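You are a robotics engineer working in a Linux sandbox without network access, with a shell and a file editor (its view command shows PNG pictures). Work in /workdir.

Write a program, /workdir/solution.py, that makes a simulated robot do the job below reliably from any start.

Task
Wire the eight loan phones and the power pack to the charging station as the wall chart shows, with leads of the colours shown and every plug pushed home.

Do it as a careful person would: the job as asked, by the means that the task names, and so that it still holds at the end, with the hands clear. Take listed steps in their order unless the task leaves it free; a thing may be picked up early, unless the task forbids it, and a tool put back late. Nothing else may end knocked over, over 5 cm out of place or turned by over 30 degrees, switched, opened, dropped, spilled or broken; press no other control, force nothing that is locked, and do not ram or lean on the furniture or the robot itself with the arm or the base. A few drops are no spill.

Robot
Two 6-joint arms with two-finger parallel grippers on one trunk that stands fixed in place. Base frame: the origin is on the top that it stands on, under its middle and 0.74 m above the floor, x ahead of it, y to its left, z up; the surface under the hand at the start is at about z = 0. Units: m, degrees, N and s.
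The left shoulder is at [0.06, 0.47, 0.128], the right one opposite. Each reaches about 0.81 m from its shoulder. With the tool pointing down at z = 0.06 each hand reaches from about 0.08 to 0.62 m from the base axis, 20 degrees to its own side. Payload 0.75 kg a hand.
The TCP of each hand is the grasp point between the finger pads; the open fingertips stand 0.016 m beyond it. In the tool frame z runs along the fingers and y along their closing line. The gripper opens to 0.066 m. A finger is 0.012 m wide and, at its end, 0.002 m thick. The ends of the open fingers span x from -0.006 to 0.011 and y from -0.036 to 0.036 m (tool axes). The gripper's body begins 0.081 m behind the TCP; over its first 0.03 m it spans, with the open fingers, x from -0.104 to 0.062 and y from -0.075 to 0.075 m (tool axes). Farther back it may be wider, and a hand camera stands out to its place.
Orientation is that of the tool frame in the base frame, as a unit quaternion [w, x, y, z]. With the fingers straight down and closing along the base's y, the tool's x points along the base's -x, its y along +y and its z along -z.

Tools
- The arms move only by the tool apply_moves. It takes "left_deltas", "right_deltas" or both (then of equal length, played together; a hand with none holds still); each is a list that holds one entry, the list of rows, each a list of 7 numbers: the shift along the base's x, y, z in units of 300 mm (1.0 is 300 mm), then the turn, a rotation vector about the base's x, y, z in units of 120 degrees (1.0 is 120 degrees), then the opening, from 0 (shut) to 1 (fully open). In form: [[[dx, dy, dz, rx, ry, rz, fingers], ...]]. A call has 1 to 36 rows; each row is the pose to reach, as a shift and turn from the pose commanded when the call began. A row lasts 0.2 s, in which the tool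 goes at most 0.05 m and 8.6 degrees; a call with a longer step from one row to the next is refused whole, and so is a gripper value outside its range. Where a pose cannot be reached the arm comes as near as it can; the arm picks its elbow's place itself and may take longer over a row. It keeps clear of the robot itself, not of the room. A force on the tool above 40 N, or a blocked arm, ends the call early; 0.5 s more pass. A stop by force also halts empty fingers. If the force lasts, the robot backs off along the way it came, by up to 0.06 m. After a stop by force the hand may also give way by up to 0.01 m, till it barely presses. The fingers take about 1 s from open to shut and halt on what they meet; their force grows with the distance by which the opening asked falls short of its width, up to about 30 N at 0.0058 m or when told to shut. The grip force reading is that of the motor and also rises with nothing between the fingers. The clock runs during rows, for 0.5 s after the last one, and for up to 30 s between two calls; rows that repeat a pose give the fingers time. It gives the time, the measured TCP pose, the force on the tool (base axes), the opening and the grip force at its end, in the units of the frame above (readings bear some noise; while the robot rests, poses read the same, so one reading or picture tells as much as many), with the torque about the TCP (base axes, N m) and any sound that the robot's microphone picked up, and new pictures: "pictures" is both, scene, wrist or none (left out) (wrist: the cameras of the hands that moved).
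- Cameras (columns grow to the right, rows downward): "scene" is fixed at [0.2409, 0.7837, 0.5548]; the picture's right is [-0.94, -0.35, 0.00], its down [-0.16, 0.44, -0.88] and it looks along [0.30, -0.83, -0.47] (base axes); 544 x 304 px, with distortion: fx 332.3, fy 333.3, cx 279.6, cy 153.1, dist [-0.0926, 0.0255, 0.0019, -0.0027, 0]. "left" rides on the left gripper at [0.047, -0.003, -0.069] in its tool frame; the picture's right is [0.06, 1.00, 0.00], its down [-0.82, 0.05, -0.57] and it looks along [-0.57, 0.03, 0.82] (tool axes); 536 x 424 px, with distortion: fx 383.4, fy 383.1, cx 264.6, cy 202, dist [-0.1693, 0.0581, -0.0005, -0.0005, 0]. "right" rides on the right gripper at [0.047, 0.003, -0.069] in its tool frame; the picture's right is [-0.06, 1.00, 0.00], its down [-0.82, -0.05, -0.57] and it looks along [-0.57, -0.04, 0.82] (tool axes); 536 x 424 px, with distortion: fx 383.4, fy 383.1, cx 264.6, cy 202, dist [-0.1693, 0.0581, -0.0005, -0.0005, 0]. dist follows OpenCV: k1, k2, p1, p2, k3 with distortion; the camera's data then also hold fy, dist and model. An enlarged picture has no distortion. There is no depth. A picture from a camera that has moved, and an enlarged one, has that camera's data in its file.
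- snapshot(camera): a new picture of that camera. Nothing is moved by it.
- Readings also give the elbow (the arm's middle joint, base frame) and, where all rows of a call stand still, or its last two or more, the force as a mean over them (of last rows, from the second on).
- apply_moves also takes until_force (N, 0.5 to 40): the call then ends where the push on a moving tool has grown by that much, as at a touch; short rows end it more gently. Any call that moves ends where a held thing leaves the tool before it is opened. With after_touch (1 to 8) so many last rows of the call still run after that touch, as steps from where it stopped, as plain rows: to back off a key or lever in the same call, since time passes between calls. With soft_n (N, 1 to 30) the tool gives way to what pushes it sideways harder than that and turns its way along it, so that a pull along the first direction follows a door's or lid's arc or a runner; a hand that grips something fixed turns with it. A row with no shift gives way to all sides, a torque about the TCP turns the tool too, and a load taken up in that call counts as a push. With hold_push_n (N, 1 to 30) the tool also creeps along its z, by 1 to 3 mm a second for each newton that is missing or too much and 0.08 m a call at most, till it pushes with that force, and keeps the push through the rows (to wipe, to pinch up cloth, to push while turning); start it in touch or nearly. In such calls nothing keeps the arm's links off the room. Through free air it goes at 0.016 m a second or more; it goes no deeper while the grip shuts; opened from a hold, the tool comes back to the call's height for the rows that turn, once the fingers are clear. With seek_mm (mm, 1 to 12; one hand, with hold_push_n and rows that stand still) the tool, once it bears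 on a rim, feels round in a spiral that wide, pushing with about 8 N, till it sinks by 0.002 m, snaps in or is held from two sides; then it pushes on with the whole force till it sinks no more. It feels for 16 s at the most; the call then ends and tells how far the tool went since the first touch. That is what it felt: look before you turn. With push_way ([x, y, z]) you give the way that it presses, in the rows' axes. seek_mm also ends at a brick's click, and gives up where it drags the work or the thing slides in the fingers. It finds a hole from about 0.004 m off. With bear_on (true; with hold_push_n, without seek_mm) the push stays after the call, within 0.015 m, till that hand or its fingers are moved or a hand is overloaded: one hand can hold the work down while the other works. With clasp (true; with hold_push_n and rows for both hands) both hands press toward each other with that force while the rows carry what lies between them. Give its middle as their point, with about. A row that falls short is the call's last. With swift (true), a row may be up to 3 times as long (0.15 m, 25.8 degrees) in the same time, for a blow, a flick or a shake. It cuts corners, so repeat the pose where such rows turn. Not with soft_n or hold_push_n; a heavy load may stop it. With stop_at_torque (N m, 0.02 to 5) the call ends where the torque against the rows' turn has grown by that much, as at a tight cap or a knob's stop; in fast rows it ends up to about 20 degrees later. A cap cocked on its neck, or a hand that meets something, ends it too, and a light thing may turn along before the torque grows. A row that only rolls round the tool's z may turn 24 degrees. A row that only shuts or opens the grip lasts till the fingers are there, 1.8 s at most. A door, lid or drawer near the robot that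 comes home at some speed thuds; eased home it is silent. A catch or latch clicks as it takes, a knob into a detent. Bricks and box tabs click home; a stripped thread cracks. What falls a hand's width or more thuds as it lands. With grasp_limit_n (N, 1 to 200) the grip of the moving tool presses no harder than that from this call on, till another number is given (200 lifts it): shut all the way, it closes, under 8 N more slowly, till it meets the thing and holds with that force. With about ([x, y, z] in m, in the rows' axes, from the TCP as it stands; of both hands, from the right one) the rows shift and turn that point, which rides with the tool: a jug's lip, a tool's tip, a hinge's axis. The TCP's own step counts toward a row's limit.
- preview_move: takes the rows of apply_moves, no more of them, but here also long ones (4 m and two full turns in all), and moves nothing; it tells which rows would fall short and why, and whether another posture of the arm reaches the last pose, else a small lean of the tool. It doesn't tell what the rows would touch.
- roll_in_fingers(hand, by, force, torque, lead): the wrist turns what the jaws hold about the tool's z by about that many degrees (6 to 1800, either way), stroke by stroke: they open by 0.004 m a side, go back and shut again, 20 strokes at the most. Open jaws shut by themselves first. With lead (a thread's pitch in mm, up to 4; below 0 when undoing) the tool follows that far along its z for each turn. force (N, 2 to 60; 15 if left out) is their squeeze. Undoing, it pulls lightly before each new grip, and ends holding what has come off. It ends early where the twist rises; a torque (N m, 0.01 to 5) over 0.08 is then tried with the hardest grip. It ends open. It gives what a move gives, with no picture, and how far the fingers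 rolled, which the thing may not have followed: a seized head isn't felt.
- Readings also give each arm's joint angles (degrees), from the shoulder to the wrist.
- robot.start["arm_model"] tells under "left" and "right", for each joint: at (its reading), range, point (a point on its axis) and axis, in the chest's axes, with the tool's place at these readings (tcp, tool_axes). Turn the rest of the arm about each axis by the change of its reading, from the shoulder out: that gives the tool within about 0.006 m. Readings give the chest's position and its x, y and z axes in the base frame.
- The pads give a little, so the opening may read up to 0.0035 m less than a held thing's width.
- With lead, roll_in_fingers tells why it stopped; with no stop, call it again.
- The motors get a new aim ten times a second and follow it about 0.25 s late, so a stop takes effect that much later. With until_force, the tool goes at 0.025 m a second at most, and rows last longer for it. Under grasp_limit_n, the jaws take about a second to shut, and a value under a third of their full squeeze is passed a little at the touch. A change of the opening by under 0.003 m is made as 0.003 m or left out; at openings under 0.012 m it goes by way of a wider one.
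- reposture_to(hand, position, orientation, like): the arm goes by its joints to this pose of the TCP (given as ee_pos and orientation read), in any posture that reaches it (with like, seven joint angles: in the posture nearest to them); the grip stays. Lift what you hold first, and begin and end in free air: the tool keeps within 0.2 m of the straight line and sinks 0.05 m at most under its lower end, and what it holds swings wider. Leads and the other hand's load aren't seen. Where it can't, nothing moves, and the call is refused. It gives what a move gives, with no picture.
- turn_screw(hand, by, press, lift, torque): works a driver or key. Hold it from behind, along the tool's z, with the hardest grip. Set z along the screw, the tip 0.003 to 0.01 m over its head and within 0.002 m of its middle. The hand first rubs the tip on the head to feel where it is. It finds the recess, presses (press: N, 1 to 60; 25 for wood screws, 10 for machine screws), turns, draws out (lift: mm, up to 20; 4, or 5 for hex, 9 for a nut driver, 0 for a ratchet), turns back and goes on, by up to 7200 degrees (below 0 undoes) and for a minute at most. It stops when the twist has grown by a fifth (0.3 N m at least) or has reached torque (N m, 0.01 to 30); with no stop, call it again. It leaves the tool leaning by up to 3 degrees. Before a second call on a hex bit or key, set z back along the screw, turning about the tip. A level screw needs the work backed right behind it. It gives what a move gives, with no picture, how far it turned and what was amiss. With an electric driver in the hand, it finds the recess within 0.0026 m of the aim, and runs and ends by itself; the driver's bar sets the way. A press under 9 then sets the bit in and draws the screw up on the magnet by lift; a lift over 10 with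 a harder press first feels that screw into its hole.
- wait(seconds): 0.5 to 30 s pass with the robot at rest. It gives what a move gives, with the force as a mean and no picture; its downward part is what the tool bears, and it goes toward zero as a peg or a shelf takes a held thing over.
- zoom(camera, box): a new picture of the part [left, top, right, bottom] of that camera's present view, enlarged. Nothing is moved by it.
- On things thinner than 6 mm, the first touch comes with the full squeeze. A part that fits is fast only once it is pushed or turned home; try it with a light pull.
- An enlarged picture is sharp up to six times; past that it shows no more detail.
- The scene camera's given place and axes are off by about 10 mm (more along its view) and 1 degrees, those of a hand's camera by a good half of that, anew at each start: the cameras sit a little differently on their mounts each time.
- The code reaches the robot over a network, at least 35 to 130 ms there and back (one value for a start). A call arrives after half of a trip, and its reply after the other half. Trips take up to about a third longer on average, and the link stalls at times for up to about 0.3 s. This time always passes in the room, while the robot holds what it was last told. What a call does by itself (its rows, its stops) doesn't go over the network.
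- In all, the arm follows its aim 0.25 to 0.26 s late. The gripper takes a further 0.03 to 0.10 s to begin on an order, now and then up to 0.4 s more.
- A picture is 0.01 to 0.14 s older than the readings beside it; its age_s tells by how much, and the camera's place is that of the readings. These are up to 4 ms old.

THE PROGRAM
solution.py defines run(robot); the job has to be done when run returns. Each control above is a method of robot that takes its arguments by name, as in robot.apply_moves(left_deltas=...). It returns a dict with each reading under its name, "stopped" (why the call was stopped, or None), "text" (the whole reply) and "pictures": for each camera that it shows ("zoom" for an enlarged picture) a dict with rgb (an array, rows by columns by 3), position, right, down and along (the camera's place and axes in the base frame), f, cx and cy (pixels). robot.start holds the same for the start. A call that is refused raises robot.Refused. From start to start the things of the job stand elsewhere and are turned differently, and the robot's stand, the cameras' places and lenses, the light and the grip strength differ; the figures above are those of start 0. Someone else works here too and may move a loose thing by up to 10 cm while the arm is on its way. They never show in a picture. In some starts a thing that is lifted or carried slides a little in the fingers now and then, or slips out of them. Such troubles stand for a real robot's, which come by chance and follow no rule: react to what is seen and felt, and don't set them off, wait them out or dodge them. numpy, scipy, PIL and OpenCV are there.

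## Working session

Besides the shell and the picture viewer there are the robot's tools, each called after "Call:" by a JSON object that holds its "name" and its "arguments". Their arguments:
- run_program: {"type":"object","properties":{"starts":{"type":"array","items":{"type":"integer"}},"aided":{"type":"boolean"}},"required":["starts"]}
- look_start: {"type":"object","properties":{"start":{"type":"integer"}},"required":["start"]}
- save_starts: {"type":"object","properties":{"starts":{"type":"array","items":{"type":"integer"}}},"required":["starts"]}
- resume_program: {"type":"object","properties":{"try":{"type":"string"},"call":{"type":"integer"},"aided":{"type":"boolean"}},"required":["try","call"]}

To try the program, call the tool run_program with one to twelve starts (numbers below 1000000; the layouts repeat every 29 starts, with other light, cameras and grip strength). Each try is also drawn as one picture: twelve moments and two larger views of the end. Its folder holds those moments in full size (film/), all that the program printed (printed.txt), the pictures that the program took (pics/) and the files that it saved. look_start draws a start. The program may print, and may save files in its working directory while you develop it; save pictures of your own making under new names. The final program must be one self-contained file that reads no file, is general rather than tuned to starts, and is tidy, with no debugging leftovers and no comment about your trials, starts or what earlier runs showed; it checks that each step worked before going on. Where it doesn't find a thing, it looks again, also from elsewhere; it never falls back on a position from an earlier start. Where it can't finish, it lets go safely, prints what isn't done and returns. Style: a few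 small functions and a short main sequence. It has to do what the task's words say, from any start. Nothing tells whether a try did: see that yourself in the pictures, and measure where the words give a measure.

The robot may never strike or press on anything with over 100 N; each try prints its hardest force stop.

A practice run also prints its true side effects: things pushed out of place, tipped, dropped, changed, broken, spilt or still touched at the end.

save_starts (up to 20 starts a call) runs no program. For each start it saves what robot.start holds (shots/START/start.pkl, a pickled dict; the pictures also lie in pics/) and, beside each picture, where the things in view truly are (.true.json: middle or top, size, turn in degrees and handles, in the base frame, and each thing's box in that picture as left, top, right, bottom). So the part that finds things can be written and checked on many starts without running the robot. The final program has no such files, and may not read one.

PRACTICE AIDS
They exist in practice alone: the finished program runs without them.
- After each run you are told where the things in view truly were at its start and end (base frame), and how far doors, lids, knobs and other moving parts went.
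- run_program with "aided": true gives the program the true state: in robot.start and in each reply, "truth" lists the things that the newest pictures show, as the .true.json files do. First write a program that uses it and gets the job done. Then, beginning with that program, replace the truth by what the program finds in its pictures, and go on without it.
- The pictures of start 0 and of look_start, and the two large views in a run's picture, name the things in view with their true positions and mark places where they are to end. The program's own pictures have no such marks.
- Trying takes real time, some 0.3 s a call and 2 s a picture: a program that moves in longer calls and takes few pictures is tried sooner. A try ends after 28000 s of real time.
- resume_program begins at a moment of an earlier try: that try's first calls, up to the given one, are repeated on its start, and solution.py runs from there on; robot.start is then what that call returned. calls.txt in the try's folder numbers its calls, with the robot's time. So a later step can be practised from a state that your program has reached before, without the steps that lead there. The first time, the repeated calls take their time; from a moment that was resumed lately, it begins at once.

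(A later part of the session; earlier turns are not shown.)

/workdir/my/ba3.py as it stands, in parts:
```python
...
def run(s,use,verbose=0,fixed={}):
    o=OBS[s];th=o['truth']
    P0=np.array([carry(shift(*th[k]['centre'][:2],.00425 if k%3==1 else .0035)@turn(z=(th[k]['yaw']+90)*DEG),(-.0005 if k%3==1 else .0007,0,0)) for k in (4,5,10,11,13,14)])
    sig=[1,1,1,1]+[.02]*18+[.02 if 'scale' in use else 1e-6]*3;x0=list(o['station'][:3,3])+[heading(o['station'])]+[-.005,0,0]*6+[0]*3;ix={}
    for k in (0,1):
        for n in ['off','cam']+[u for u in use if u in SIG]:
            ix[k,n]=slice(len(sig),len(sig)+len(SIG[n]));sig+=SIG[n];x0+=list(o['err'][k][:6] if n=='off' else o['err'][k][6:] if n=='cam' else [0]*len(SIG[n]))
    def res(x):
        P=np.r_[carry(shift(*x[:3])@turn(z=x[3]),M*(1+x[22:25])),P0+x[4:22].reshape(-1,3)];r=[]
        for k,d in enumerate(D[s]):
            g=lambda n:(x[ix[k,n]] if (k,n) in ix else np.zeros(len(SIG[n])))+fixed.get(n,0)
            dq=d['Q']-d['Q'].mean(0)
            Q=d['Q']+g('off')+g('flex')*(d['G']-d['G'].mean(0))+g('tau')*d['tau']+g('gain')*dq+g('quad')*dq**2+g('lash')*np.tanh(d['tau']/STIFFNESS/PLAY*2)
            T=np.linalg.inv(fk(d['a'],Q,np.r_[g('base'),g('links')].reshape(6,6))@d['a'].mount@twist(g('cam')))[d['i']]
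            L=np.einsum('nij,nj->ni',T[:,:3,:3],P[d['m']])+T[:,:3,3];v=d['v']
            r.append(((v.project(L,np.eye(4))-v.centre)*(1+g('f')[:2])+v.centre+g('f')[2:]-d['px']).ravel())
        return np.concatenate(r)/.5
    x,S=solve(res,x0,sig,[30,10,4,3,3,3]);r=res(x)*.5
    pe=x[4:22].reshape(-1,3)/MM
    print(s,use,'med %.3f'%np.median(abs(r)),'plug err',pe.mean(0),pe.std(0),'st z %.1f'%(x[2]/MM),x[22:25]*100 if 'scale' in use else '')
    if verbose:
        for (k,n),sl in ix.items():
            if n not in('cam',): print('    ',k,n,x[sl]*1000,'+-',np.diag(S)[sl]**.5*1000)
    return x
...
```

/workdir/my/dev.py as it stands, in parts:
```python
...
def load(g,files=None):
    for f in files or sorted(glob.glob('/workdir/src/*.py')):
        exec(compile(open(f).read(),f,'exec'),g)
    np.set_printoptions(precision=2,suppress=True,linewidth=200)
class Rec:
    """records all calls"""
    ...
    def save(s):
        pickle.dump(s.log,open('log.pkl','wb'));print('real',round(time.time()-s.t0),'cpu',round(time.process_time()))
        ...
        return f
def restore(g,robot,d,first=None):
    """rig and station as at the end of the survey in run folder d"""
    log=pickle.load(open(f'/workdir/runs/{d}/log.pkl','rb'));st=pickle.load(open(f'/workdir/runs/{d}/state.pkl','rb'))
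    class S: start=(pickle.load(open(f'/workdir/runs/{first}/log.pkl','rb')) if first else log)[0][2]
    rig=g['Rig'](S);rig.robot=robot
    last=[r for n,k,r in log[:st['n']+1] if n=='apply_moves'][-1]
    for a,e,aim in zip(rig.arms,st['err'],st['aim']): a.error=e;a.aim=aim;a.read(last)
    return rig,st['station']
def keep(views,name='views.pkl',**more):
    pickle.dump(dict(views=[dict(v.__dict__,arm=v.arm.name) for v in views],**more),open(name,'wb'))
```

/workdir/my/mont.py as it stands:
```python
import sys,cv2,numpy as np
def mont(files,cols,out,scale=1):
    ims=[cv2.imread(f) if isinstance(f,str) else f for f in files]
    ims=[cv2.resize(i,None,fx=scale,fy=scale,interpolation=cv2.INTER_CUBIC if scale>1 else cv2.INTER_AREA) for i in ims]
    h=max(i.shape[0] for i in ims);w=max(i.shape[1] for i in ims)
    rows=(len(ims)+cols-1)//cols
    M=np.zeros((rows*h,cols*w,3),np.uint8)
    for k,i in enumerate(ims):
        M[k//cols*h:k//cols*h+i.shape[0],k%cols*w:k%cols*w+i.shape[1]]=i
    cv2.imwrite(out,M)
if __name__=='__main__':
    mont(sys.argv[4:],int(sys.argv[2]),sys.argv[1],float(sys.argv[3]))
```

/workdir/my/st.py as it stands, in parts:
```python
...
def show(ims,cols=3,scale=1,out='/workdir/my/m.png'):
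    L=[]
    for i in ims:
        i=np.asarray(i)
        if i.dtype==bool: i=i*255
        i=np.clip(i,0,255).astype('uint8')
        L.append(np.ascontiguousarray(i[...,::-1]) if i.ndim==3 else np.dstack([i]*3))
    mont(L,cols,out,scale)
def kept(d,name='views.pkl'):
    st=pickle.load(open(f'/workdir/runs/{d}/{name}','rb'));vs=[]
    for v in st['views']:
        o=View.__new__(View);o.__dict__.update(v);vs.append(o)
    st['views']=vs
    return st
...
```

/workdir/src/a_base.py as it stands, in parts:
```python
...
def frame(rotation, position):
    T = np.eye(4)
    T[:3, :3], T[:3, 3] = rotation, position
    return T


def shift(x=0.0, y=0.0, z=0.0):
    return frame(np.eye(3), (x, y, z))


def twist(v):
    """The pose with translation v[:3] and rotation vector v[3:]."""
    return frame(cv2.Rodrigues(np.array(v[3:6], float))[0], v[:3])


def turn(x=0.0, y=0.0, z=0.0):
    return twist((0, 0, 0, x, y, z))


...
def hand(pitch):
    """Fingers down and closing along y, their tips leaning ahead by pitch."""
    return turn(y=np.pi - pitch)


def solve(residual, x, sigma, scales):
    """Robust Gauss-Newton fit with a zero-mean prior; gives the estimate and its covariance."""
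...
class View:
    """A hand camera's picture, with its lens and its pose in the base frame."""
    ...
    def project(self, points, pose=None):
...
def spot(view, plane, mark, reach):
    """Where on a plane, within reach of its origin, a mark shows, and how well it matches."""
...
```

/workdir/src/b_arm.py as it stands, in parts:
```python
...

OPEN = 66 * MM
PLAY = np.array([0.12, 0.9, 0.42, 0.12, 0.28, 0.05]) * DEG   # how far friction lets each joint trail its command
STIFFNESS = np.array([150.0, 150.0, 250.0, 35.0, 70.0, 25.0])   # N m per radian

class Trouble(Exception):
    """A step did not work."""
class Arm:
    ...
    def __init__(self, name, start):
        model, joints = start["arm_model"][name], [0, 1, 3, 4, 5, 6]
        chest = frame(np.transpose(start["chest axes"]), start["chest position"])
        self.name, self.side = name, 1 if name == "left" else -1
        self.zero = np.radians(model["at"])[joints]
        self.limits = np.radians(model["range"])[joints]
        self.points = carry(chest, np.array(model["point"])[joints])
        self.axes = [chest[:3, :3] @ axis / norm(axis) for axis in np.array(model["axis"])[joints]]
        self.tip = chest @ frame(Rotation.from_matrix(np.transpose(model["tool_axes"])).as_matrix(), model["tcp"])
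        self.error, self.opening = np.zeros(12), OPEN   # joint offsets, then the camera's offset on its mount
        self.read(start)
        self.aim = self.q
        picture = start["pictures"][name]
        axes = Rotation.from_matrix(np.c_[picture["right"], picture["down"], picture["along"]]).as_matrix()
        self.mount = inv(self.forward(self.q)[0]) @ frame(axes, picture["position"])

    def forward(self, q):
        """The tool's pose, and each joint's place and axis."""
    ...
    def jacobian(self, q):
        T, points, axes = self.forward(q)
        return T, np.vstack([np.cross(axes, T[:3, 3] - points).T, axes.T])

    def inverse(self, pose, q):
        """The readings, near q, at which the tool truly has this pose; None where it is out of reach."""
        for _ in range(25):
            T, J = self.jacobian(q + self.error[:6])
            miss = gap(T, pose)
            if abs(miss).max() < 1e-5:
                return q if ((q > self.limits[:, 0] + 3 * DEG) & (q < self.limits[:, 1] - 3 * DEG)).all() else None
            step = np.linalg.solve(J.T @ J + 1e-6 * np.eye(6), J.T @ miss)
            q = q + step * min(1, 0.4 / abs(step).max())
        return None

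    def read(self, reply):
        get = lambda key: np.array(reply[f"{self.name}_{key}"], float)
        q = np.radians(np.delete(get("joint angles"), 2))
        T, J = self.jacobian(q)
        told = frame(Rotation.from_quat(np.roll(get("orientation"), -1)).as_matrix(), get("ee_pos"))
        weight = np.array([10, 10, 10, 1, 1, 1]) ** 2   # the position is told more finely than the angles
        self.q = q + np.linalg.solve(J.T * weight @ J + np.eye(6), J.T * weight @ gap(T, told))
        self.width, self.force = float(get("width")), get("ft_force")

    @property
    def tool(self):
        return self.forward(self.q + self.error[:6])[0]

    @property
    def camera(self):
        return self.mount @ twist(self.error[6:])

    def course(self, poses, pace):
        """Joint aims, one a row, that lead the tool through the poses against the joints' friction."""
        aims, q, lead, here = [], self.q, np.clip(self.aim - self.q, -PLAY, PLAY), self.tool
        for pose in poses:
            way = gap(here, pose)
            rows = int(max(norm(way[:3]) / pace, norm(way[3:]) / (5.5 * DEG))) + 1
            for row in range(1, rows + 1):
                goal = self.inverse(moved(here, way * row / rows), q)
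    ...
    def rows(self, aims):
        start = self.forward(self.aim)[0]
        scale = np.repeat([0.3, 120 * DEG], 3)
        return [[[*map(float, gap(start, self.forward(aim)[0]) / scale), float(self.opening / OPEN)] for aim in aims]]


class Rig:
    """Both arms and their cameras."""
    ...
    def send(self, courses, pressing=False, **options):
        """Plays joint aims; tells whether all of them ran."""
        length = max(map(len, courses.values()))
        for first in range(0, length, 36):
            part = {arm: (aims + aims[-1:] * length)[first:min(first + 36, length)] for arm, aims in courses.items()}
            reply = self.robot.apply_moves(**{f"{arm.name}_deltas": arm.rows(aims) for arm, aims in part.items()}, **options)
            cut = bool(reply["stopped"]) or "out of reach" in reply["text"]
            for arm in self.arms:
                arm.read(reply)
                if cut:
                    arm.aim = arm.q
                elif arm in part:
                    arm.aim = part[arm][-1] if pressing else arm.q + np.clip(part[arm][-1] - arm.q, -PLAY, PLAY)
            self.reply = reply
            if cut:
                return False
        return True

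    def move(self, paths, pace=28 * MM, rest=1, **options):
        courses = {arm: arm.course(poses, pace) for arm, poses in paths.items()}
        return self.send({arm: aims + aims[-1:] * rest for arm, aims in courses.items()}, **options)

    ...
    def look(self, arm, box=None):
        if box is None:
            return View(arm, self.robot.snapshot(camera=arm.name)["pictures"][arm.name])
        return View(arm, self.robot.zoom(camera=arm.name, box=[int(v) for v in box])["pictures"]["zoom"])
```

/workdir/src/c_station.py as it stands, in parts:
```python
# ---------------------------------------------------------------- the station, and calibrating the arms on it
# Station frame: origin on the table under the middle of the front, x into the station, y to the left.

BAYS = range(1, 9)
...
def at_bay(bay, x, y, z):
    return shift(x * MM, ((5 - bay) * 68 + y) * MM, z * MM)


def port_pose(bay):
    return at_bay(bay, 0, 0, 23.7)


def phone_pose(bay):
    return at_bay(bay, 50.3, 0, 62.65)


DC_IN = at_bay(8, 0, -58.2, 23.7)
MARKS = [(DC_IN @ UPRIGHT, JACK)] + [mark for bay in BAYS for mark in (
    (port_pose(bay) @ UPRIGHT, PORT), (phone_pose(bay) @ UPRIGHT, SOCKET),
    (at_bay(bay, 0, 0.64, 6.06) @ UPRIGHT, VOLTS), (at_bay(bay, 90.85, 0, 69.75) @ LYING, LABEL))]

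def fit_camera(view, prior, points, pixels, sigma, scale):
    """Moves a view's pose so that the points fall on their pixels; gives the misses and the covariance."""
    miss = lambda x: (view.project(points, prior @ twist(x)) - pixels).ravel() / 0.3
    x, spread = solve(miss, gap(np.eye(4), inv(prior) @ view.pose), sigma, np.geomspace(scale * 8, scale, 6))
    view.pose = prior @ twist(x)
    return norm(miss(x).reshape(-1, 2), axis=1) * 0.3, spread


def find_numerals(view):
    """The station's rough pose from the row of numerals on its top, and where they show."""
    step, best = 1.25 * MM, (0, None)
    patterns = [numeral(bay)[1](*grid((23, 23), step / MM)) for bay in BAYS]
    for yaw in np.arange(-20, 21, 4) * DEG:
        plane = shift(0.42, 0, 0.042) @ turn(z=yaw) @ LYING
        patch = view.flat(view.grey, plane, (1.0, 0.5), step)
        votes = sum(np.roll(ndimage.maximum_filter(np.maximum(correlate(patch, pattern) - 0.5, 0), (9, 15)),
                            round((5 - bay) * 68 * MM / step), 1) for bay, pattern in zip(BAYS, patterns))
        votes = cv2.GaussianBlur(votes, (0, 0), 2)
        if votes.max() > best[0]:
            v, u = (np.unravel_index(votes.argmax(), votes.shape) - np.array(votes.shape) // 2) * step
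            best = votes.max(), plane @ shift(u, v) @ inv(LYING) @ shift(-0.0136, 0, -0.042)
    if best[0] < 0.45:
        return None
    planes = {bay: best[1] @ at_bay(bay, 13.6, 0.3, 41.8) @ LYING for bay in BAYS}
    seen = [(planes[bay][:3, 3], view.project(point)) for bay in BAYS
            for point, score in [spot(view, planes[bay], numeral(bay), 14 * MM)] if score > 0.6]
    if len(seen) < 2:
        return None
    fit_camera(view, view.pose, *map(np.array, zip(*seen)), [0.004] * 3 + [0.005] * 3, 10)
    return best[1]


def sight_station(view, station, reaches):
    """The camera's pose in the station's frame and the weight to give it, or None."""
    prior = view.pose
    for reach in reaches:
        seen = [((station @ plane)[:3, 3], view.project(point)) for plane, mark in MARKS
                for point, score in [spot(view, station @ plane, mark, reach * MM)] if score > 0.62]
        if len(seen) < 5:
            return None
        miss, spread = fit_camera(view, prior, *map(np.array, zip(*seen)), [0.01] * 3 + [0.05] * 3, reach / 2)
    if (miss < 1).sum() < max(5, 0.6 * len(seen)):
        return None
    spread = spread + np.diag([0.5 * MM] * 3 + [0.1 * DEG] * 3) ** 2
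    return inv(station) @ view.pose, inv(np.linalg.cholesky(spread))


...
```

```bash
cd /workdir; python3 - <<'EOF'
s=open('my/ba3.py').read()
s=s.replace("[.02 if 'scale' in use else 1e-6]*3;","[.02 if 'scale' in use else 1e-6]*3+[.003 if 'geo' in use else 1e-7]*12;").replace("[-.005,0,0]*6+[0]*3","[-.005,0,0]*6+[0]*15")
s=s.replace("M*(1+x[22:25]))","M*(1+x[22:25])+np.r_[[(x[25:37]+fixed.get('geo',0))[:3]],np.tile(np.r_[0,0,0,(x[25:37]+fixed.get('geo',0))[3:]].reshape(4,3),(8,1))])")
s=s.replace("if 'scale' in use else '')","if 'scale' in use else '',x[25:37]/MM if 'geo' in use else '')")
open('my/ba3.py','w').write(s)
EOF
python3 - <<'EOF'
import sys;sys.path.insert(0,'/workdir/my')
from ba3 import *
np.set_printoptions(precision=2)
g=np.mean([run(s,['geo'])[25:37] for s in (5,8,16,21)],0);print(g/MM)
np.set_printoptions(precision=1)
for use in ([],['base'],['flex','lash']):
  for s in (5,8,16,21): run(s,use,use==['base'],dict(geo=g))
EOF
```

```text
5 ['geo'] med 0.210 plug err [ 0.84  2.22 -0.78] [0.55 0.22 0.06] st z 3.2  [ 0.27  0.15 -0.07 -0.34  0.05  0.48  0.36  0.02 -0.11 -0.21 -0.02  0.8 ]
8 ['geo'] med 0.215 plug err [-4.81 -1.82  0.8 ] [0.62 0.16 0.13] st z 5.3  [ 0.05  0.16 -0.18 -0.37 -0.05  0.69  0.45  0.03 -0.08 -0.56 -0.03  1.41]
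16 ['geo'] med 0.215 plug err [-2.99 -4.02  1.52] [1.58 0.5  0.29] st z 5.9  [ 0.58  0.12 -0.5  -0.56 -0.    0.82  0.45  0.04 -0.14 -0.56 -0.01  1.43]
21 ['geo'] med 0.251 plug err [-8.23  0.82 -0.84] [0.67 0.12 0.12] st z 2.9  [-0.48  0.42  0.15 -0.19  0.05  0.52  0.44  0.03 -0.12 -0.31  0.06  1.  ]
[ 0.1   0.21 -0.15 -0.36  0.01  0.63  0.43  0.03 -0.11 -0.41 -0.    1.16]
5 [] med 0.223 plug err [ 0.8  2.2 -0.6] [0.5 0.2 0.1] st z 3.3  
8 [] med 0.224 plug err [-4.8 -1.8  0.7] [0.6 0.2 0.1] st z 5.2  
16 [] med 0.232 plug err [-2.9 -4.   1.3] [1.6 0.5 0.3] st z 5.7  
21 [] med 0.266 plug err [-8.3  0.8 -0.8] [0.7 0.1 0.1] st z 3.0  
5 ['base'] med 0.201 plug err [-0.   1.1  2.2] [0.5 0.2 0.1] st z 6.5  
     0 off [  8.9   2.5   2.1 -38.9 -11.5 -61.4] +- [14.2  1.5  0.3  0.2  0.4  9.7]
     0 base [-2.  -2.1  1.5  0.9 -3.1  0.2] +- [7.9 5.7 5.3 1.1 1.3 9.5]
     1 off [  7.6   9.   -5.1 -16.9  -4.  -27.3] +- [14.1  1.9  0.8  0.2  0.7  9.7]
     1 base [-0.3  0.5  1.4  0.6 -8.   0.3] +- [8.1 5.6 5.3 1.4 1.8 9.5]
8 ['base'] med 0.175 plug err [-2.8 -0.1 -1.1] [0.6 0.1 0.2] st z 3.2  
     0 off [-12.9  -4.7   0.9  51.6  18.6  62.1] +- [14.3  1.3  0.4  0.2  0.4  9.7]
     0 base [ 2.2  2.4  0.6 -3.7  4.1 -0.2] +- [7.8 5.6 5.3 1.  1.1 9.5]
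     1 off [  3.8   2.4   2.3 -26.1  30.5  -0.8] +- [14.1  1.7  0.6  0.2  0.6  9.7]
     1 base [ 1.8  1.2 -2.4 -1.3 -4.2  1.1] +- [8.3 5.6 5.3 1.3 1.4 9.6]
16 ['base'] med 0.179 plug err [-3.  -1.   0.8] [1.  0.4 0.2] st z 5.0  
     0 off [  4.5  -1.6  -8.8   9.3  -2.1 -56.2] +- [14.2  1.4  0.4  0.2  0.4  9.7]
     0 base [-2.5  1.2  0.6 -0.5  5.4  0.9] +- [8.  5.6 5.3 1.1 1.2 9.5]
     1 off [  3.5  -0.3   6.7 -41.7  35.2  39.4] +- [14.1  1.5  0.6  0.2  0.5  9.7]
     1 base [ 1.8  3.2 -0.1 -1.8 -3.4  1.3] +- [8.1 5.6 5.3 1.  1.4 9.5]
21 ['base'] med 0.216 plug err [-6.   5.  -3.1] [0.9 0.1 0.1] st z 1.0  
     0 off [-1.8  5.1 -2.3 -8.4 47.1 58.9] +- [14.3  1.6  0.4  0.2  0.4  9.7]
     0 base [ 0.5  3.7 -3.6 -2.  -4.6  0. ] +- [8.  5.6 5.3 1.2 1.3 9.5]
     1 off [ -8.1   1.7   4.5  51.   34.2 -46.2] +- [14.1  1.5  0.6  0.2  0.5  9.7]
     1 base [ 5.1 -0.3  0.4  4.  -0.8  1.9] +- [8.2 5.6 5.3 1.  1.5 9.6]
5 ['flex', 'lash'] med 0.206 plug err [ 1.1  2.2 -0.3] [0.5 0.2 0.1] st z 3.6  
8 ['flex', 'lash'] med 0.200 plug err [-5.  -2.2  1.8] [0.7 0.1 0.1] st z 6.4  
16 ['flex', 'lash'] med 0.211 plug err [-2.6 -4.1  1.4] [1.6 0.5 0.3] st z 5.8  
21 ['flex', 'lash'] med 0.182 plug err [-8.8  0.2  1.9] [0.6 0.1 0.2] st z 5.9  
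```

```bash
cd /workdir; cp -r src my/src_v1; python3 - <<'EOF'
import re
s=open('src/b_arm.py').read()
s=s.replace('''        self.error, self.opening = np.zeros(12), OPEN   # joint offsets, then the camera's offset on its mount
''','''        self.stand, self.sights, self.fingertips, self.opening = np.eye(4), [], None, OPEN
        self.correct(np.zeros(18))
''')
s=s.replace('''        self.read(start)
        self.aim = self.q
        picture = start["pictures"][name]
        axes = Rotation.from_matrix(np.c_[picture["right"], picture["down"], picture["along"]]).as_matrix()
        self.mount = inv(self.forward(self.q)[0]) @ frame(axes, picture["position"])
''','''
    def correct(self, error):
        self.error, self.offsets = error, error[:6]
        self.camera, self.base = self.mount @ twist(error[6:12]), self.stand @ twist(error[12:])
''')
s=s.replace('''        self.stand, self.sights''','''        self.read(start)
        self.aim = self.q + self.lead
        picture = start["pictures"][name]
        axes = Rotation.from_matrix(np.c_[picture["right"], picture["down"], picture["along"]]).as_matrix()
        self.mount = inv(self.forward(self.q)[0]) @ frame(axes, picture["position"])
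        self.stand, self.sights''')
s=s.replace('''        for _ in range(25):
            T, J = self.jacobian(q + self.error[:6])''','''        pose = inv(self.base) @ pose
        for _ in range(25):
            T, J = self.jacobian(q + self.offsets)''')
s=s.replace('''        self.width, self.force = float(get("width")), get("ft_force")
''','''        self.width, self.force = float(get("width")), get("mean force" if f"{self.name}_mean force" in reply else "ft_force")
        _, points, axes = self.forward(self.q)
        self.lead = -np.r_[np.cross(axes[:3], points[4] - points[:3]) @ self.force, axes[3:] @ get("moment")] / STIFFNESS
''')
s=s.replace('''    @property
    def tool(self):
        return self.forward(self.q + self.error[:6])[0]

    @property
    def camera(self):
        return self.mount @ twist(self.error[6:])
''','''    def tool_at(self, q):
        return self.base @ self.forward(q + self.offsets)[0]

    @property
    def tool(self):
        return self.tool_at(self.q)

    def command(self, aim):
        """The pose to ask for so that the joints, sagging under the arm's weight, pull toward aim."""
        T, points, axes = self.forward(aim)
        loads = (points[2], 2, 0.74), (points[4], 3, 3.17), (T[:3, 3], 6, 1.91)   # place, joints before it, newtons
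        torque = sum(weight * np.cross(axes, place - points)[:, 2] * (np.arange(6) < n) for place, n, weight in loads)
        return self.forward(aim + torque / STIFFNESS)[0]
''')
s=s.replace("start = self.forward(self.aim)[0]","start = self.command(self.aim)").replace("gap(start, self.forward(aim)[0])","gap(start, self.command(aim))")
s=s.replace("arm.aim = part[arm][-1] if pressing else arm.q + np.clip(part[arm][-1] - arm.q, -PLAY, PLAY)","arm.aim = part[arm][-1]")
open('src/b_arm.py','w').write(s)

s=open('src/c_station.py').read()
s=s.replace("# Station frame: origin on the table under the middle of the front, x into the station, y to the left.","# All poses are in the station's frame: origin on the table under port 5, x into the station, y to the left.")
s=s.replace("0, 0, 23.7)","0, 0, 28)").replace("50.3, 0, 62.65","49.95, 0, 67.6").replace("-58.2, 23.7","-58, 28").replace("0, 0.64, 6.06","0.43, 0.66, 10.25").replace("90.85, 0, 69.75","90.45, 0, 75.2")
s=s.replace("shift(0.42, 0, 0.042)","shift(0.42, 0, 0.046)").replace("shift(-0.0136, 0, -0.042)","shift(-0.0136, 0, -0.046)").replace("13.6, 0.3, 41.8","13.6, 0.3, 46")
s=s.replace('''    """The station's rough pose from the row of numerals on its top, and where they show."""''','''    """Sets a view's pose, and its arm's stand, roughly by the row of numerals on the station's top."""''')
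s=s.replace('''    if best[0] < 0.45:
        return None
    planes = {bay: best[1] @ at_bay(bay, 13.6, 0.3, 46) @ LYING for bay in BAYS}''','''    if best[0] < 0.45:
        return False
    view.pose, view.arm.stand = inv(best[1]) @ view.pose, inv(best[1])
    planes = {bay: at_bay(bay, 13.6, 0.3, 46) @ LYING for bay in BAYS}''')
s=s.replace('''    if len(seen) < 2:
        return None
    fit_camera(view, view.pose, *map(np.array, zip(*seen)), [0.004] * 3 + [0.005] * 3, 10)
    return best[1]''','''    if len(seen) >= 2:
        fit_camera(view, view.pose, *map(np.array, zip(*seen)), [0.004] * 3 + [0.005] * 3, 10)
    return len(seen) >= 2''')
s=s[:s.index("def sight_station")]+'''def sight_station(view, reaches):
    """Finds the camera's pose from the station's marks and adds it to the arm's sights."""
    prior = view.pose
    for reach in reaches:
        seen = [(plane[:3, 3], view.project(point)) for plane, mark in MARKS
                for point, score in [spot(view, plane, mark, reach * MM)] if score > 0.62]
        if len(seen) < 5:
            return False
        miss, spread = fit_camera(view, prior, *map(np.array, zip(*seen)), [0.01] * 3 + [0.05] * 3, reach / 2)
    if (miss < 1).sum() < max(5, 0.6 * len(seen)):
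        return False
    spread = spread + np.diag([0.25 * MM] * 3 + [0.05 * DEG] * 3) ** 2
    view.arm.sights.append((view.q, view.pose, inv(np.linalg.cholesky(spread))))
    return True


def sight_fingertips(views):
    """Finds the corners of the open fingers, which stay dark in all views of one camera."""
    light = np.max([view.grey / np.percentile(view.grey, 90) for view in views], 0)
    parts, corners = ndimage.label(ndimage.binary_opening(light < 0.55))[0], []
    for side, edge in ((1, parts[:, 0]), (-1, parts[:, -1])):
        v, u = np.nonzero(parts == np.bincount(edge)[1:].argmax() + 1)
        tip = (side * u - v).argmax()
        corners.append((u[tip], v[tip]))
    corners = cv2.cornerSubPix(np.minimum(light, 0.8), np.float32(corners), (9, 9), (2, 2), (3, 20, 0.01))
    views[0].arm.fingertips = views[0], corners


def calibrate(arm):
    """Fits the joint offsets, the camera's mount and the arm's base to all that its camera has seen."""
    def misses(error):
        arm.correct(error)
        parts = [weight @ gap(np.eye(4), inv(arm.tool_at(q) @ arm.camera) @ seen) for q, seen, weight in arm.sights]
        if arm.fingertips:
            view, corners = arm.fingertips
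            parts += list((view.project([FINGERTIP * (1, -1, 1), FINGERTIP], arm.camera) - corners) / 0.7)
        return np.concatenate(parts)

    sigma = np.r_[np.array([1, 1, 1, 3, 2, 3]) * DEG, [5 * MM] * 3, [0.6 * DEG] * 3, 0.05, 0.05, 3 * MM, 0.005, 0.005, 0.1]
    arm.correct(solve(misses, arm.error, sigma, [100, 10, 3])[0])


def find_station(rig):
    for x, y, pitch in ((0.24, 0.15, 0), (0.3, 0.13, 10), (0.2, 0.2, -10)):
        rig.move({arm: [shift(x, arm.side * y, 0.19) @ hand(pitch * DEG)] for arm in rig.arms if not arm.sights})
        for arm in rig.arms:
            if not arm.sights and find_numerals(view := rig.look(arm)) and sight_station(view, (12, 5, 2)):
                calibrate(arm)
        if all(arm.sights for arm in rig.arms):
            return
    raise Trouble("the charging station was not found")


def survey_station(rig):
    """Finds the station and calibrates both arms by looking at it from several sides."""
    find_station(rig)
    views = []
    for x, y_left, y_right, z, yaw, pitch, roll in (
            (-70, 230, -50, 135, -22, 5, 8), (-110, 240, -70, 85, 0, 30, 0), (-60, 170, -150, 125, 22, 25, -10),
            (-85, 40, -240, 75, 0, 18, 0), (-170, 30, -250, 65, 20, 20, 0), (-80, 90, -200, 140, 15, 30, 12),
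            (-80, 140, -140, 80, -20, 0, 0), (-170, 280, -40, 65, -25, 20, 0), (-160, 200, -180, 65, 5, 25, 0)):
        rig.move({arm: [shift(x * MM, y * MM, z * MM) @ turn(z=yaw * DEG) @ turn(x=roll * DEG) @ hand(pitch * DEG)]
                  for arm, y in zip(rig.arms, (y_left, y_right))})
        for arm in rig.arms:
            views.append(rig.look(arm))
            if sight_station(views[-1], (10, 4, 2)):
                calibrate(arm)
    for arm in rig.arms:
        sight_fingertips([view for view in views if view.arm is arm])
        calibrate(arm)
'''
open('src/c_station.py','w').write(s)
s=open('src/b_arm.py').read()
s=s.replace("OPEN = 66 * MM\n","OPEN = 66 * MM\nFINGERTIP = np.array([8.6 * MM, OPEN / 2, 15.3 * MM])   # an open finger's corner on the camera's side\n")
open('src/b_arm.py','w').write(s)
s=open('my/dev.py').read()
s=s[:s.index('def restore')]+'''def keep(views,name='views.pkl',**more):
    pickle.dump(dict(views=[dict(v.__dict__,arm=v.arm.name,rgb=v.rgb.astype('uint8'),grey=None) for v in views],**more),open(name,'wb'))
def freeze(rig,name='state.pkl',**more):
    arms=[]
    for a in rig.arms:
        d=dict(a.__dict__)
        if d.get('fingertips'): d['fingertips']=({k:v for k,v in d['fingertips'][0].__dict__.items() if k in('focal','centre','lens')},d['fingertips'][1])
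        arms.append(d)
    n=len(rig.robot.log)-1+getattr(rig,'n0',0)
    pickle.dump(dict(arms=arms,n=n,**more),open(name,'wb'));print('frozen',name,'at call',n)
def thaw(g,robot,d,name='state.pkl'):
    st=pickle.load(open(f'/workdir/runs/{d}/{name}','rb'))
    rig=g['Rig'].__new__(g['Rig']);rig.robot=robot;rig.n0=st['n'];arms=[]
    for x in st['arms']:
        a=g['Arm'].__new__(g['Arm']);a.__dict__.update(x);arms.append(a)
        if a.fingertips: v=g['View'].__new__(g['View']);v.__dict__.update(a.fingertips[0]);a.fingertips=v,a.fingertips[1]
    rig.arms=rig.left,rig.right=tuple(arms)
    return rig,st
'''
open('my/dev.py','w').write(s)
s=open('my/st.py').read()
s=s.replace("""    st=pickle.load(open(f'/workdir/runs/{d}/{name}','rb'));vs=[]
    for v in st['views']:
        o=View.__new__(View);o.__dict__.update(v);vs.append(o)""","""    st=pickle.load(open(f'/workdir/runs/{d}/{name}','rb'));vs=[]
    for v in st['views']:
        o=View.__new__(View);o.__dict__.update(v);o.rgb=o.rgb.astype('f');o.grey=o.rgb.mean(2);vs.append(o)""")
open('my/st.py','w').write(s)
EOF
cat > solution.py <<'EOF'
import sys;sys.path.insert(0,'/workdir/my')
from dev import *;load(globals())

def run(robot):
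    robot=Rec(robot)
    try:
        rig=Rig(robot)
        survey_station(rig)
        for a in rig.arms: print(len(a.sights),a.error[12:]*1000,a.fingertips[1].ravel())
        freeze(rig)
        rng=np.random.default_rng(1);data=[]
        for bl,br in ((2,7),(4,8)):
          C={rig.left:port_pose(bl)@shift(-.06,0,.03)@hand(25*DEG),rig.right:phone_pose(br)@shift(-.06,0,.03)@hand(25*DEG)}
          for i in range(50):
            step=rng.normal(size=3)*(3*MM if i%2 else 1*MM)
            P={a:[shift(*step)@(C[a] if i%5==0 else a.tool)] for a in rig.arms}
            rig.move(P,pace=3*MM if i else 25*MM,rest=2)
            data.append([(a.aim,a.q,a.lead,a.inverse(P[a][0],a.q),gap(P[a][0],a.tool)) for a in rig.arms])
        np.save('id.npy',data)
    except Exception: traceback.print_exc(file=sys.stdout)
    robot.save()
EOF
```

```text
(no output)
```

Call:
{"name": "run_program", "arguments": {"starts": [0,21,22,7]}}

```text
start 0: the program ran to its end; ended at 183 s after 130 calls; force stops 0; side effects: none; picture: runs/012_start0/film.png
truly, at the start (base frame, m): white lead middle [0.19, 0.214, 0.002]; wide plug middle [0.28, 0.245, 0.004], turned -83.0 degrees; narrow plug middle [0.284, 0.206, 0.004], turned -83.0 degrees; red lead middle [0.275, 0.217, 0.006]; wide plug middle [0.367, 0.234, 0.004], turned -91.0 degrees; narrow plug middle [0.366, 0.194, 0.004], turned -91.0 degrees; white lead middle [0.256, 0.091, 0.002]; wide plug middle [0.333, 0.146, 0.004], turned -67.0 degrees; narrow plug middle [0.349, 0.11, 0.004], turned -67.0 degrees; red lead middle [0.26, 0.034, 0.002]; wide plug middle [0.35, 0.066, 0.004], turned -83.0 degrees; narrow plug middle [0.354, 0.026, 0.004], turned -83.0 degrees; red lead middle [0.247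, -0.038, 0.002]; wide plug middle [0.339, -0.01, 0.004], turned -86.0 degrees; narrow plug middle [0.341, -0.05, 0.004], turned -86.0 degrees; white lead middle [0.291, -0.106, 0.002]
truly, at the end (base frame, m): white lead middle [0.19, 0.214, 0.002]; wide plug middle [0.28, 0.245, 0.004], turned -83.0 degrees; narrow plug middle [0.284, 0.206, 0.004], turned -83.0 degrees; red lead middle [0.275, 0.217, 0.006]; wide plug middle [0.367, 0.234, 0.004], turned -91.0 degrees; narrow plug middle [0.366, 0.194, 0.004], turned -91.0 degrees; white lead middle [0.256, 0.091, 0.002]; wide plug middle [0.333, 0.146, 0.004], turned -67.0 degrees; narrow plug middle [0.349, 0.11, 0.004], turned -67.0 degrees; red lead middle [0.26, 0.034, 0.002]; wide plug middle [0.35, 0.066, 0.004], turned -83.0 degrees; narrow plug middle [0.354, 0.026, 0.004], turned -83.0 degrees; red lead middle [0.247, -0.038, 0.002]; wide plug middle [0.339, -0.01, 0.004], turned -86.0 degrees; narrow plug middle [0.341, -0.05, 0.004], turned -86.0 degrees; white lead middle [0.291, -0.106, 0.002]
9 [  0.74 -59.45  -1.17   1.55  -4.01  79.96] [116.24 112.45 413.04 127.72]
10 [-23.98  39.02  -1.42  -2.15   2.14 -91.67] [136.24 122.81 409.45 105.6 ]
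frozen state.pkl at call 30
real 208 cpu 11

start 21: the program ran to its end; ended at 178 s after 130 calls; force stops 0; side effects: none; picture: runs/012_start21/film.png
truly, at the start (base frame, m): white lead middle [0.25, 0.247, 0.002]; wide plug middle [0.338, 0.282, 0.004], turned -81.0 degrees; narrow plug middle [0.344, 0.242, 0.004], turned -81.0 degrees; red lead middle [0.275, 0.145, 0.002]; wide plug middle [0.368, 0.168, 0.004], turned -88.0 degrees; narrow plug middle [0.369, 0.128, 0.004], turned -88.0 degrees; white lead middle [0.283, 0.075, 0.002]; wide plug middle [0.376, 0.096, 0.004], turned -90.0 degrees; narrow plug middle [0.376, 0.056, 0.004], turned -90.0 degrees; red lead middle [0.236, 0.004, 0.002]; wide plug middle [0.329, 0.025, 0.004], turned -90.0 degrees; narrow plug middle [0.328, -0.015, 0.004], turned -90.0 degrees; red lead middle [0.256, -0.077, 0.002]; wide plug middle [0.348, -0.052, 0.004], turned -87.0 degrees; narrow plug middle [0.35, -0.092, 0.004], turned -87.0 degrees; white lead middle [0.262, -0.149, 0.002]
truly, at the end (base frame, m): white lead middle [0.25, 0.247, 0.002]; wide plug middle [0.338, 0.282, 0.004], turned -81.0 degrees; red lead middle [0.275, 0.145, 0.002]; wide plug middle [0.368, 0.168, 0.004], turned -88.0 degrees; narrow plug middle [0.369, 0.128, 0.004], turned -88.0 degrees; white lead middle [0.283, 0.075, 0.002]; wide plug middle [0.376, 0.096, 0.004], turned -90.0 degrees; red lead middle [0.236, 0.004, 0.002]; wide plug middle [0.329, 0.025, 0.004], turned -90.0 degrees; narrow plug middle [0.328, -0.015, 0.004], turned -90.0 degrees; red lead middle [0.256, -0.077, 0.002]; wide plug middle [0.348, -0.052, 0.004], turned -87.0 degrees; narrow plug middle [0.35, -0.092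, 0.004], turned -87.0 degrees; white lead middle [0.262, -0.149, 0.002]; wide plug middle [0.354, -0.124, 0.004], turned -87.0 degrees; narrow plug middle [0.355, -0.163, 0.004], turned -87.0 degrees
9 [ 14.1  -28.68  -1.35  -0.03  -2.88   3.79] [129.94 120.11 430.83 136.71]
10 [ 48.85  24.75   2.     2.28   0.91 -68.04] [135.78 138.91 396.34 124.65]
frozen state.pkl at call 30
real 201 cpu 11

start 22: the program ran to its end; ended at 183 s after 130 calls; force stops 0; side effects: none; picture: runs/012_start22/film.png
truly, at the start (base frame, m): white lead middle [0.117, 0.304, 0.002]; wide plug middle [0.205, 0.339, 0.004], turned -80.0 degrees; red lead middle [0.11, 0.189, 0.002]; wide plug middle [0.199, 0.221, 0.004], turned -82.0 degrees; white lead middle [0.068, 0.08, 0.003]; wide plug middle [0.162, 0.094, 0.004], turned -94.0 degrees; red lead middle [0.133, 0.049, 0.002]; wide plug middle [0.226, 0.07, 0.004], turned -90.0 degrees; red lead middle [0.129, -0.017, 0.002]; white lead middle [0.133, -0.102, 0.002]; wide plug middle [0.226, -0.082, 0.004], turned -90.0 degrees; white lead middle [0.111, -0.18, 0.002]; wide plug middle [0.203, -0.158, 0.004], turned -89.0 degrees; red lead middle [0.111, -0.249, 0.002]; wide plug middle [0.206, -0.237, 0.004], turned -95.0 degrees; black lead middle [0.056, -0.327, 0.002]
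truly, at the end (base frame, m): white lead middle [0.117, 0.304, 0.002]; wide plug middle [0.205, 0.339, 0.004], turned -80.0 degrees; narrow plug middle [0.211, 0.3, 0.004], turned -80.0 degrees; red lead middle [0.11, 0.189, 0.002]; wide plug middle [0.199, 0.221, 0.004], turned -82.0 degrees; narrow plug middle [0.205, 0.182, 0.004], turned -82.0 degrees; white lead middle [0.068, 0.08, 0.003]; wide plug middle [0.162, 0.094, 0.004], turned -94.0 degrees; red lead middle [0.133, 0.049, 0.002]; red lead middle [0.129, -0.017, 0.002]; white lead middle [0.133, -0.102, 0.002]; wide plug middle [0.226, -0.082, 0.004], turned -90.0 degrees; white lead middle [0.111, -0.18, 0.002]; wide plug middle [0.203, -0.158, 0.004], turned -89.0 degrees; red lead middle [0.111, -0.249, 0.002]; black lead middle [0.056, -0.327, 0.002]
9 [ -2.43  16.41  -0.22  -1.01   1.44 -27.21] [145.47 113.42 428.72 129.87]
10 [ -7.22  17.04  -2.67  -2.96  -6.01 -15.5 ] [150.21 154.24 397.22 140.94]
frozen state.pkl at call 30
real 215 cpu 11

start 7: the program ran to its end; ended at 178 s after 130 calls; force stops 0; side effects: none; picture: runs/012_start7/film.png
truly, at the start (base frame, m): white lead middle [0.106, 0.316, 0.002]; wide plug middle [0.196, 0.356, 0.004], turned -74.0 degrees; narrow plug middle [0.198, 0.313, 0.004], turned -77.0 degrees; red lead middle [0.133, 0.251, 0.002]; wide plug middle [0.224, 0.275, 0.004], turned -86.0 degrees; narrow plug middle [0.227, 0.239, 0.004], turned -88.0 degrees; white lead middle [0.155, 0.188, 0.002]; wide plug middle [0.249, 0.203, 0.004], turned -93.0 degrees; narrow plug middle [0.247, 0.163, 0.004], turned -93.0 degrees; red lead middle [0.169, 0.174, 0.005]; wide plug middle [0.26, 0.156, 0.011], turned -115.0 degrees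; narrow plug middle [0.254, 0.137, 0.004], turned -102.0 degrees; red lead middle [0.201, 0.1, 0.002]; wide plug middle [0.295, 0.081, 0.004], turned -112.0 degrees; narrow plug middle [0.278, 0.045, 0.004], turned -113.0 degrees; white lead middle [0.167, -0.03, 0.002]
truly, at the end (base frame, m): white lead middle [0.106, 0.316, 0.002]; wide plug middle [0.196, 0.356, 0.004], turned -74.0 degrees; narrow plug middle [0.198, 0.313, 0.004], turned -77.0 degrees; red lead middle [0.133, 0.251, 0.002]; wide plug middle [0.224, 0.275, 0.004], turned -86.0 degrees; narrow plug middle [0.227, 0.239, 0.004], turned -88.0 degrees; white lead middle [0.155, 0.188, 0.002]; wide plug middle [0.249, 0.203, 0.004], turned -93.0 degrees; narrow plug middle [0.247, 0.163, 0.004], turned -93.0 degrees; red lead middle [0.169, 0.174, 0.005]; wide plug middle [0.26, 0.156, 0.011], turned -115.0 degrees; narrow plug middle [0.254, 0.137, 0.004], turned -102.0 degrees; red lead middle [0.201, 0.1, 0.002]; wide plug middle [0.295, 0.081, 0.004], turned -112.0 degrees; narrow plug middle [0.278, 0.045, 0.004], turned -113.0 degrees; white lead middle [0.167, -0.03, 0.002]
10 [-17.25  17.73  -1.16   5.01  -5.66 -41.37] [144.15 126.78 379.9  142.2 ]
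10 [ -4.43  13.38  -0.5    1.84   0.09 -28.66] [108.01 131.94 390.23 112.53]
frozen state.pkl at call 30
real 212 cpu 11
```

```bash
cd /workdir; cat > my/id.py <<'EOF'
import numpy as np
np.set_printoptions(precision=2,suppress=True,linewidth=200)
DEG=np.pi/180
for s in (0,21,22,7):
    D=np.load(f'/workdir/runs/012_start{s}/id.npy')
    for k in (0,1):
      for part in (slice(0,50),slice(50,100)):
        aim,q,lead,goal,g=[D[part,k,i] for i in range(5)]
        d=(aim-q)[1:]/DEG;dq=np.diff(q,axis=0)/DEG;L=lead[1:]/DEG
        up=np.array([[np.median(d[dq[:,j]*sg>.04,j]) for j in range(6)] for sg in(1,-1)])
        sd=np.array([[np.std(d[dq[:,j]*sg>.04,j]) for j in range(6)] for sg in(1,-1)]).mean(0)
        ul=np.array([[np.median(L[dq[:,j]*sg>.04,j]) for j in range(6)] for sg in(1,-1)])
        print(s,k,'play',(up[0]-up[1])/2,'mid',up.mean(0),'sd',sd,'| ratio',(ul[0]-ul[1])/(up[0]-up[1]),'mid',ul.mean(0)[1:3])
D=np.load(f'/workdir/runs/012_start0/id.npy')
aim,q,lead,goal,g=[D[:30,0,i] for i in range(5)]
print(np.c_[np.diff(aim,axis=0)[:,1],np.diff(q,axis=0)[:,1],(aim-q)[1:,1],lead[1:,1],np.diff(aim,axis=0)[:,2],np.diff(q,axis=0)[:,2],(aim-q)[1:,2],lead[1:,2],np.diff(aim,axis=0)[:,0],np.diff(q,axis=0)[:,0],(aim-q)[1:,0],lead[1:,0],np.diff(aim,axis=0)[:,4],np.diff(q,axis=0)[:,4],(aim-q)[1:,4],lead[1:,4]]/DEG)
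EOF
python3 my/id.py
```

```text
0 0 play [ 0.12  1.03  0.41 -0.06  0.12 -0.03] mid [-0.01 -0.22 -0.07  0.07 -0.06  0.07] sd [0.07 0.11 0.12 0.19 0.18 0.23] | ratio [ 0.88  0.84  1.04 -2.35  2.61  3.54] mid [-0.23 -0.02]
0 0 play [ 0.12  1.19  0.39 -0.01  0.2  -0.03] mid [ 0.   -0.38 -0.06  0.03 -0.02  0.17] sd [0.07 0.44 0.16 0.19 0.17 0.24] | ratio [ 0.88  0.81  1.07 -8.8   1.45  0.06] mid [-0.29 -0.04]
0 1 play [ 0.11  1.02  0.33 -0.01  0.11  0.02] mid [-0.06 -0.36 -0.01  0.06 -0.08  0.02] sd [0.06 0.4  0.16 0.14 0.19 0.17] | ratio [  1.26   0.86   1.26 -20.94   2.84  -1.22] mid [-0.22 -0.08]
0 1 play [0.14 0.94 0.41 0.03 0.12 0.06] mid [-0.08 -0.27 -0.05  0.03 -0.07  0.09] sd [0.08 0.14 0.13 0.16 0.14 0.23] | ratio [ 1.06  0.92  1.08  4.44  2.69 -0.69] mid [-0.22 -0.07]
21 0 play [ 0.1   1.05  0.4  -0.03  0.12 -0.06] mid [ 0.   -0.21 -0.09  0.03 -0.01 -0.02] sd [0.07 0.11 0.14 0.16 0.18 0.2 ] | ratio [ 1.14  0.89  1.04 -3.62  1.76  1.21] mid [-0.25 -0.04]
21 0 play [0.1  1.28 0.32 0.03 0.1  0.04] mid [-0.01 -0.39 -0.04  0.02  0.02 -0.02] sd [0.05 0.26 0.23 0.1  0.22 0.15] | ratio [ 0.76  0.84  1.23  4.78  2.11 -1.81] mid [-0.33 -0.07]
21 1 play [ 0.12  0.94  0.44  0.02  0.19 -0.1 ] mid [-0.06 -0.19 -0.02  0.04  0.   -0.  ] sd [0.07 0.33 0.17 0.19 0.21 0.23] | ratio [0.88 0.86 1.   4.94 1.56 0.45] mid [-0.24 -0.07]
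21 1 play [ 0.1   0.91  0.33 -0.05  0.1  -0.03] mid [-0.06 -0.21  0.01  0.04  0.   -0.05] sd [0.08 0.13 0.2  0.2  0.24 0.27] | ratio [ 0.97  0.93  1.28 -1.63  2.68  2.25] mid [-0.19 -0.04]
22 0 play [ 0.07  0.8   0.44  0.05  0.12 -0.07] mid [-0.18 -0.1  -0.04  0.03 -0.16  0.04] sd [0.15 0.27 0.12 0.16 0.18 0.27] | ratio [1.56 0.89 1.04 2.68 2.31 0.48] mid [-0.17 -0.04]
22 0 play [0.08 1.05 0.47 0.06 0.17 0.07] mid [-0.13 -0.22 -0.08  0.1  -0.08 -0.06] sd [0.09 0.14 0.21 0.11 0.16 0.18] | ratio [ 1.12  0.86  0.95  2.61  1.52 -0.11] mid [-0.23 -0.03]
22 1 play [ 0.13  0.88  0.38  0.    0.15 -0.01] mid [ 0.03 -0.41  0.01 -0.   -0.07  0.03] sd [0.1  0.14 0.17 0.15 0.17 0.21] | ratio [  1.07   0.74   1.17 238.09   2.03   3.46] mid [-0.22 -0.03]
22 1 play [0.18 0.72 0.38 0.02 0.18 0.01] mid [-0.03 -0.35  0.04 -0.03 -0.17  0.05] sd [0.13 0.14 0.12 0.17 0.14 0.24] | ratio [ 0.72  0.96  1.13  5.19  1.7  -0.63] mid [-0.19 -0.06]
7 0 play [ 0.11  0.79  0.42  0.05  0.16 -0.01] mid [-0.   -0.4  -0.05  0.02  0.05 -0.09] sd [0.15 0.13 0.12 0.17 0.18 0.21] | ratio [1.27 0.92 0.95 2.15 1.58 4.63] mid [-0.16 -0.05]
7 0 play [ 0.06  1.03  0.37  0.04  0.16 -0.07] mid [-0.02 -0.63  0.09 -0.03 -0.05  0.05] sd [0.11 0.25 0.16 0.16 0.17 0.22] | ratio [1.84 0.86 1.18 3.09 1.63 0.18] mid [-0.2  -0.06]
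7 1 play [0.17 1.1  0.34 0.03 0.04 0.05] mid [-0.13 -0.58  0.09  0.08 -0.14 -0.13] sd [0.08 0.18 0.12 0.12 0.18 0.17] | ratio [ 0.86  0.82  1.27  2.23  3.76 -0.05] mid [-0.3  -0.07]
7 1 play [0.15 1.04 0.39 0.1  0.15 0.08] mid [-0.13 -0.55  0.05  0.05 -0.13 -0.11] sd [0.11 0.29 0.23 0.17 0.22 0.16] | ratio [ 0.98  0.82  0.99  0.81  1.44 -0.35] mid [-0.21 -0.06]
[[-2.74 -0.53 -1.25 -1.06  2.17  1.02  0.38  0.39  0.6   0.04  0.24  0.1  -0.02 -0.   -0.06 -0.12]
 [ 0.19 -0.01 -1.05 -0.86  0.2   0.25  0.33  0.4  -0.12  0.08  0.04  0.09  0.01  0.01 -0.06 -0.15]
 [ 0.05 -0.03 -0.97 -1.09 -0.99 -0.04 -0.62 -0.49 -0.27 -0.02 -0.22 -0.06  0.6   0.23  0.31  0.26]
 [ 0.06 -0.03 -0.88 -0.65  1.16  0.26  0.28  0.41  0.44  0.11  0.12  0.12 -0.65 -0.13 -0.21 -0.33]
 [ 2.8   1.12  0.81  0.53 -2.81 -1.99 -0.53 -0.51 -0.74 -0.48 -0.15 -0.06  0.   -0.31  0.1   0.21]
 [-1.76  0.   -0.96 -0.79  1.04  0.39  0.12  0.3   0.38  0.03  0.21  0.1   0.2   0.29  0.01 -0.32]
 [-0.81 -0.49 -1.28 -1.31  0.87  0.49  0.49  0.25 -0.66 -0.33 -0.13 -0.08  0.41  0.41  0.    0.33]
 [ 0.31 -0.04 -0.92 -0.96  0.06  0.36  0.19  0.05  0.77  0.53  0.11  0.14  0.41  0.3   0.12  0.31]
 [-0.26 -0.06 -1.12 -1.18  0.49  0.46  0.23  0.33  0.08  0.1   0.1   0.08  0.21 -0.    0.33  0.12]
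 [ 2.64  0.9   0.61  0.71 -2.75 -2.25 -0.27 -0.4  -0.47 -0.24 -0.14 -0.12 -1.11 -0.29 -0.48 -0.06]
 [ 0.53  0.34  0.8   0.51 -0.96 -0.6  -0.63 -0.53 -0.88 -0.79 -0.23 -0.04  0.93 -0.02  0.47  0.25]
 [ 0.21  0.15  0.86  0.54  0.01 -0.05 -0.57 -0.44  0.59  0.27  0.09  0.17 -0.02  0.03  0.42  0.29]
 [ 0.71  0.85  0.73  0.58 -0.38 -0.38 -0.57 -0.5   0.4   0.47  0.02  0.18 -0.13 -0.01  0.3   0.31]
 [ 0.28  0.15  0.86  0.7   0.01 -0.02 -0.54 -0.16  0.21  0.09  0.14  0.09  0.05  0.03  0.32 -0.14]
 [-3.74 -1.61 -1.26 -1.05  2.74  1.93  0.27  0.41  0.    0.15 -0.01 -0.03 -1.12 -0.7  -0.1  -0.31]
 [ 0.29 -0.06 -0.91 -0.95  0.18  0.36  0.09  0.06 -0.28 -0.07 -0.21 -0.07 -0.21 -0.25 -0.05  0.32]
 [-0.33 -0.02 -1.22 -0.93  1.18  0.77  0.51  0.43  0.38  0.11  0.05  0.04 -0.67 -0.27 -0.45 -0.31]
 [ 2.23  0.14  0.86  0.46 -1.31 -0.14 -0.66 -0.47  0.02  0.01  0.06  0.15  0.97  0.13  0.39  0.34]
 [ 0.56  0.58  0.84  0.53 -0.32 -0.37 -0.6  -0.51  0.48  0.37  0.16  0.17  0.08 -0.02  0.5   0.34]
 [-2.85 -0.67 -1.34 -1.28 -0.55 -0.86 -0.29 -0.54 -0.83 -0.44 -0.22 -0.03  0.45  1.04 -0.09  0.29]
 [ 0.17 -0.04 -1.13 -0.86  1.44  0.72  0.42  0.46  0.66  0.29  0.15  0.07 -0.47 -0.2  -0.37 -0.33]
 [ 2.16  0.38  0.65  0.63  0.2   0.19  0.43  0.35 -0.38 -0.15 -0.08 -0.16 -0.25 -0.26 -0.35 -0.33]
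 [-1.77 -0.02 -1.1  -0.77  0.54  0.56  0.41  0.44 -0.53 -0.34 -0.27 -0.1  -0.4  -0.49 -0.26 -0.35]
 [ 0.   -0.07 -1.03 -0.85  0.24  0.49  0.17  0.44  0.16 -0.04 -0.07 -0.15 -0.05 -0.27 -0.04 -0.32]
 [ 2.06  0.28  0.75  0.67 -2.82 -2.25 -0.4  -0.34 -0.01 -0.03 -0.06  0.06  0.74  0.98 -0.28 -0.3 ]
 [-1.7   0.01 -0.96 -0.87 -0.13 -0.18 -0.35 -0.43  0.24  0.15  0.03  0.11  0.72  0.33  0.11  0.25]
 [ 2.87  0.95  0.97  0.74 -0.75 -0.35 -0.75 -0.38  0.55  0.37  0.21  0.11 -0.51 -0.51  0.11 -0.28]
 [ 0.02  0.08  0.91  0.79  0.34 -0.05 -0.36 -0.09 -0.51 -0.17 -0.12 -0.14 -0.55 -0.4  -0.04 -0.34]
 [-2.11 -0.03 -1.17 -0.94  0.92  0.01  0.55  0.17 -0.14 -0.13 -0.14 -0.1   0.41  0.47 -0.1   0.3 ]]
```

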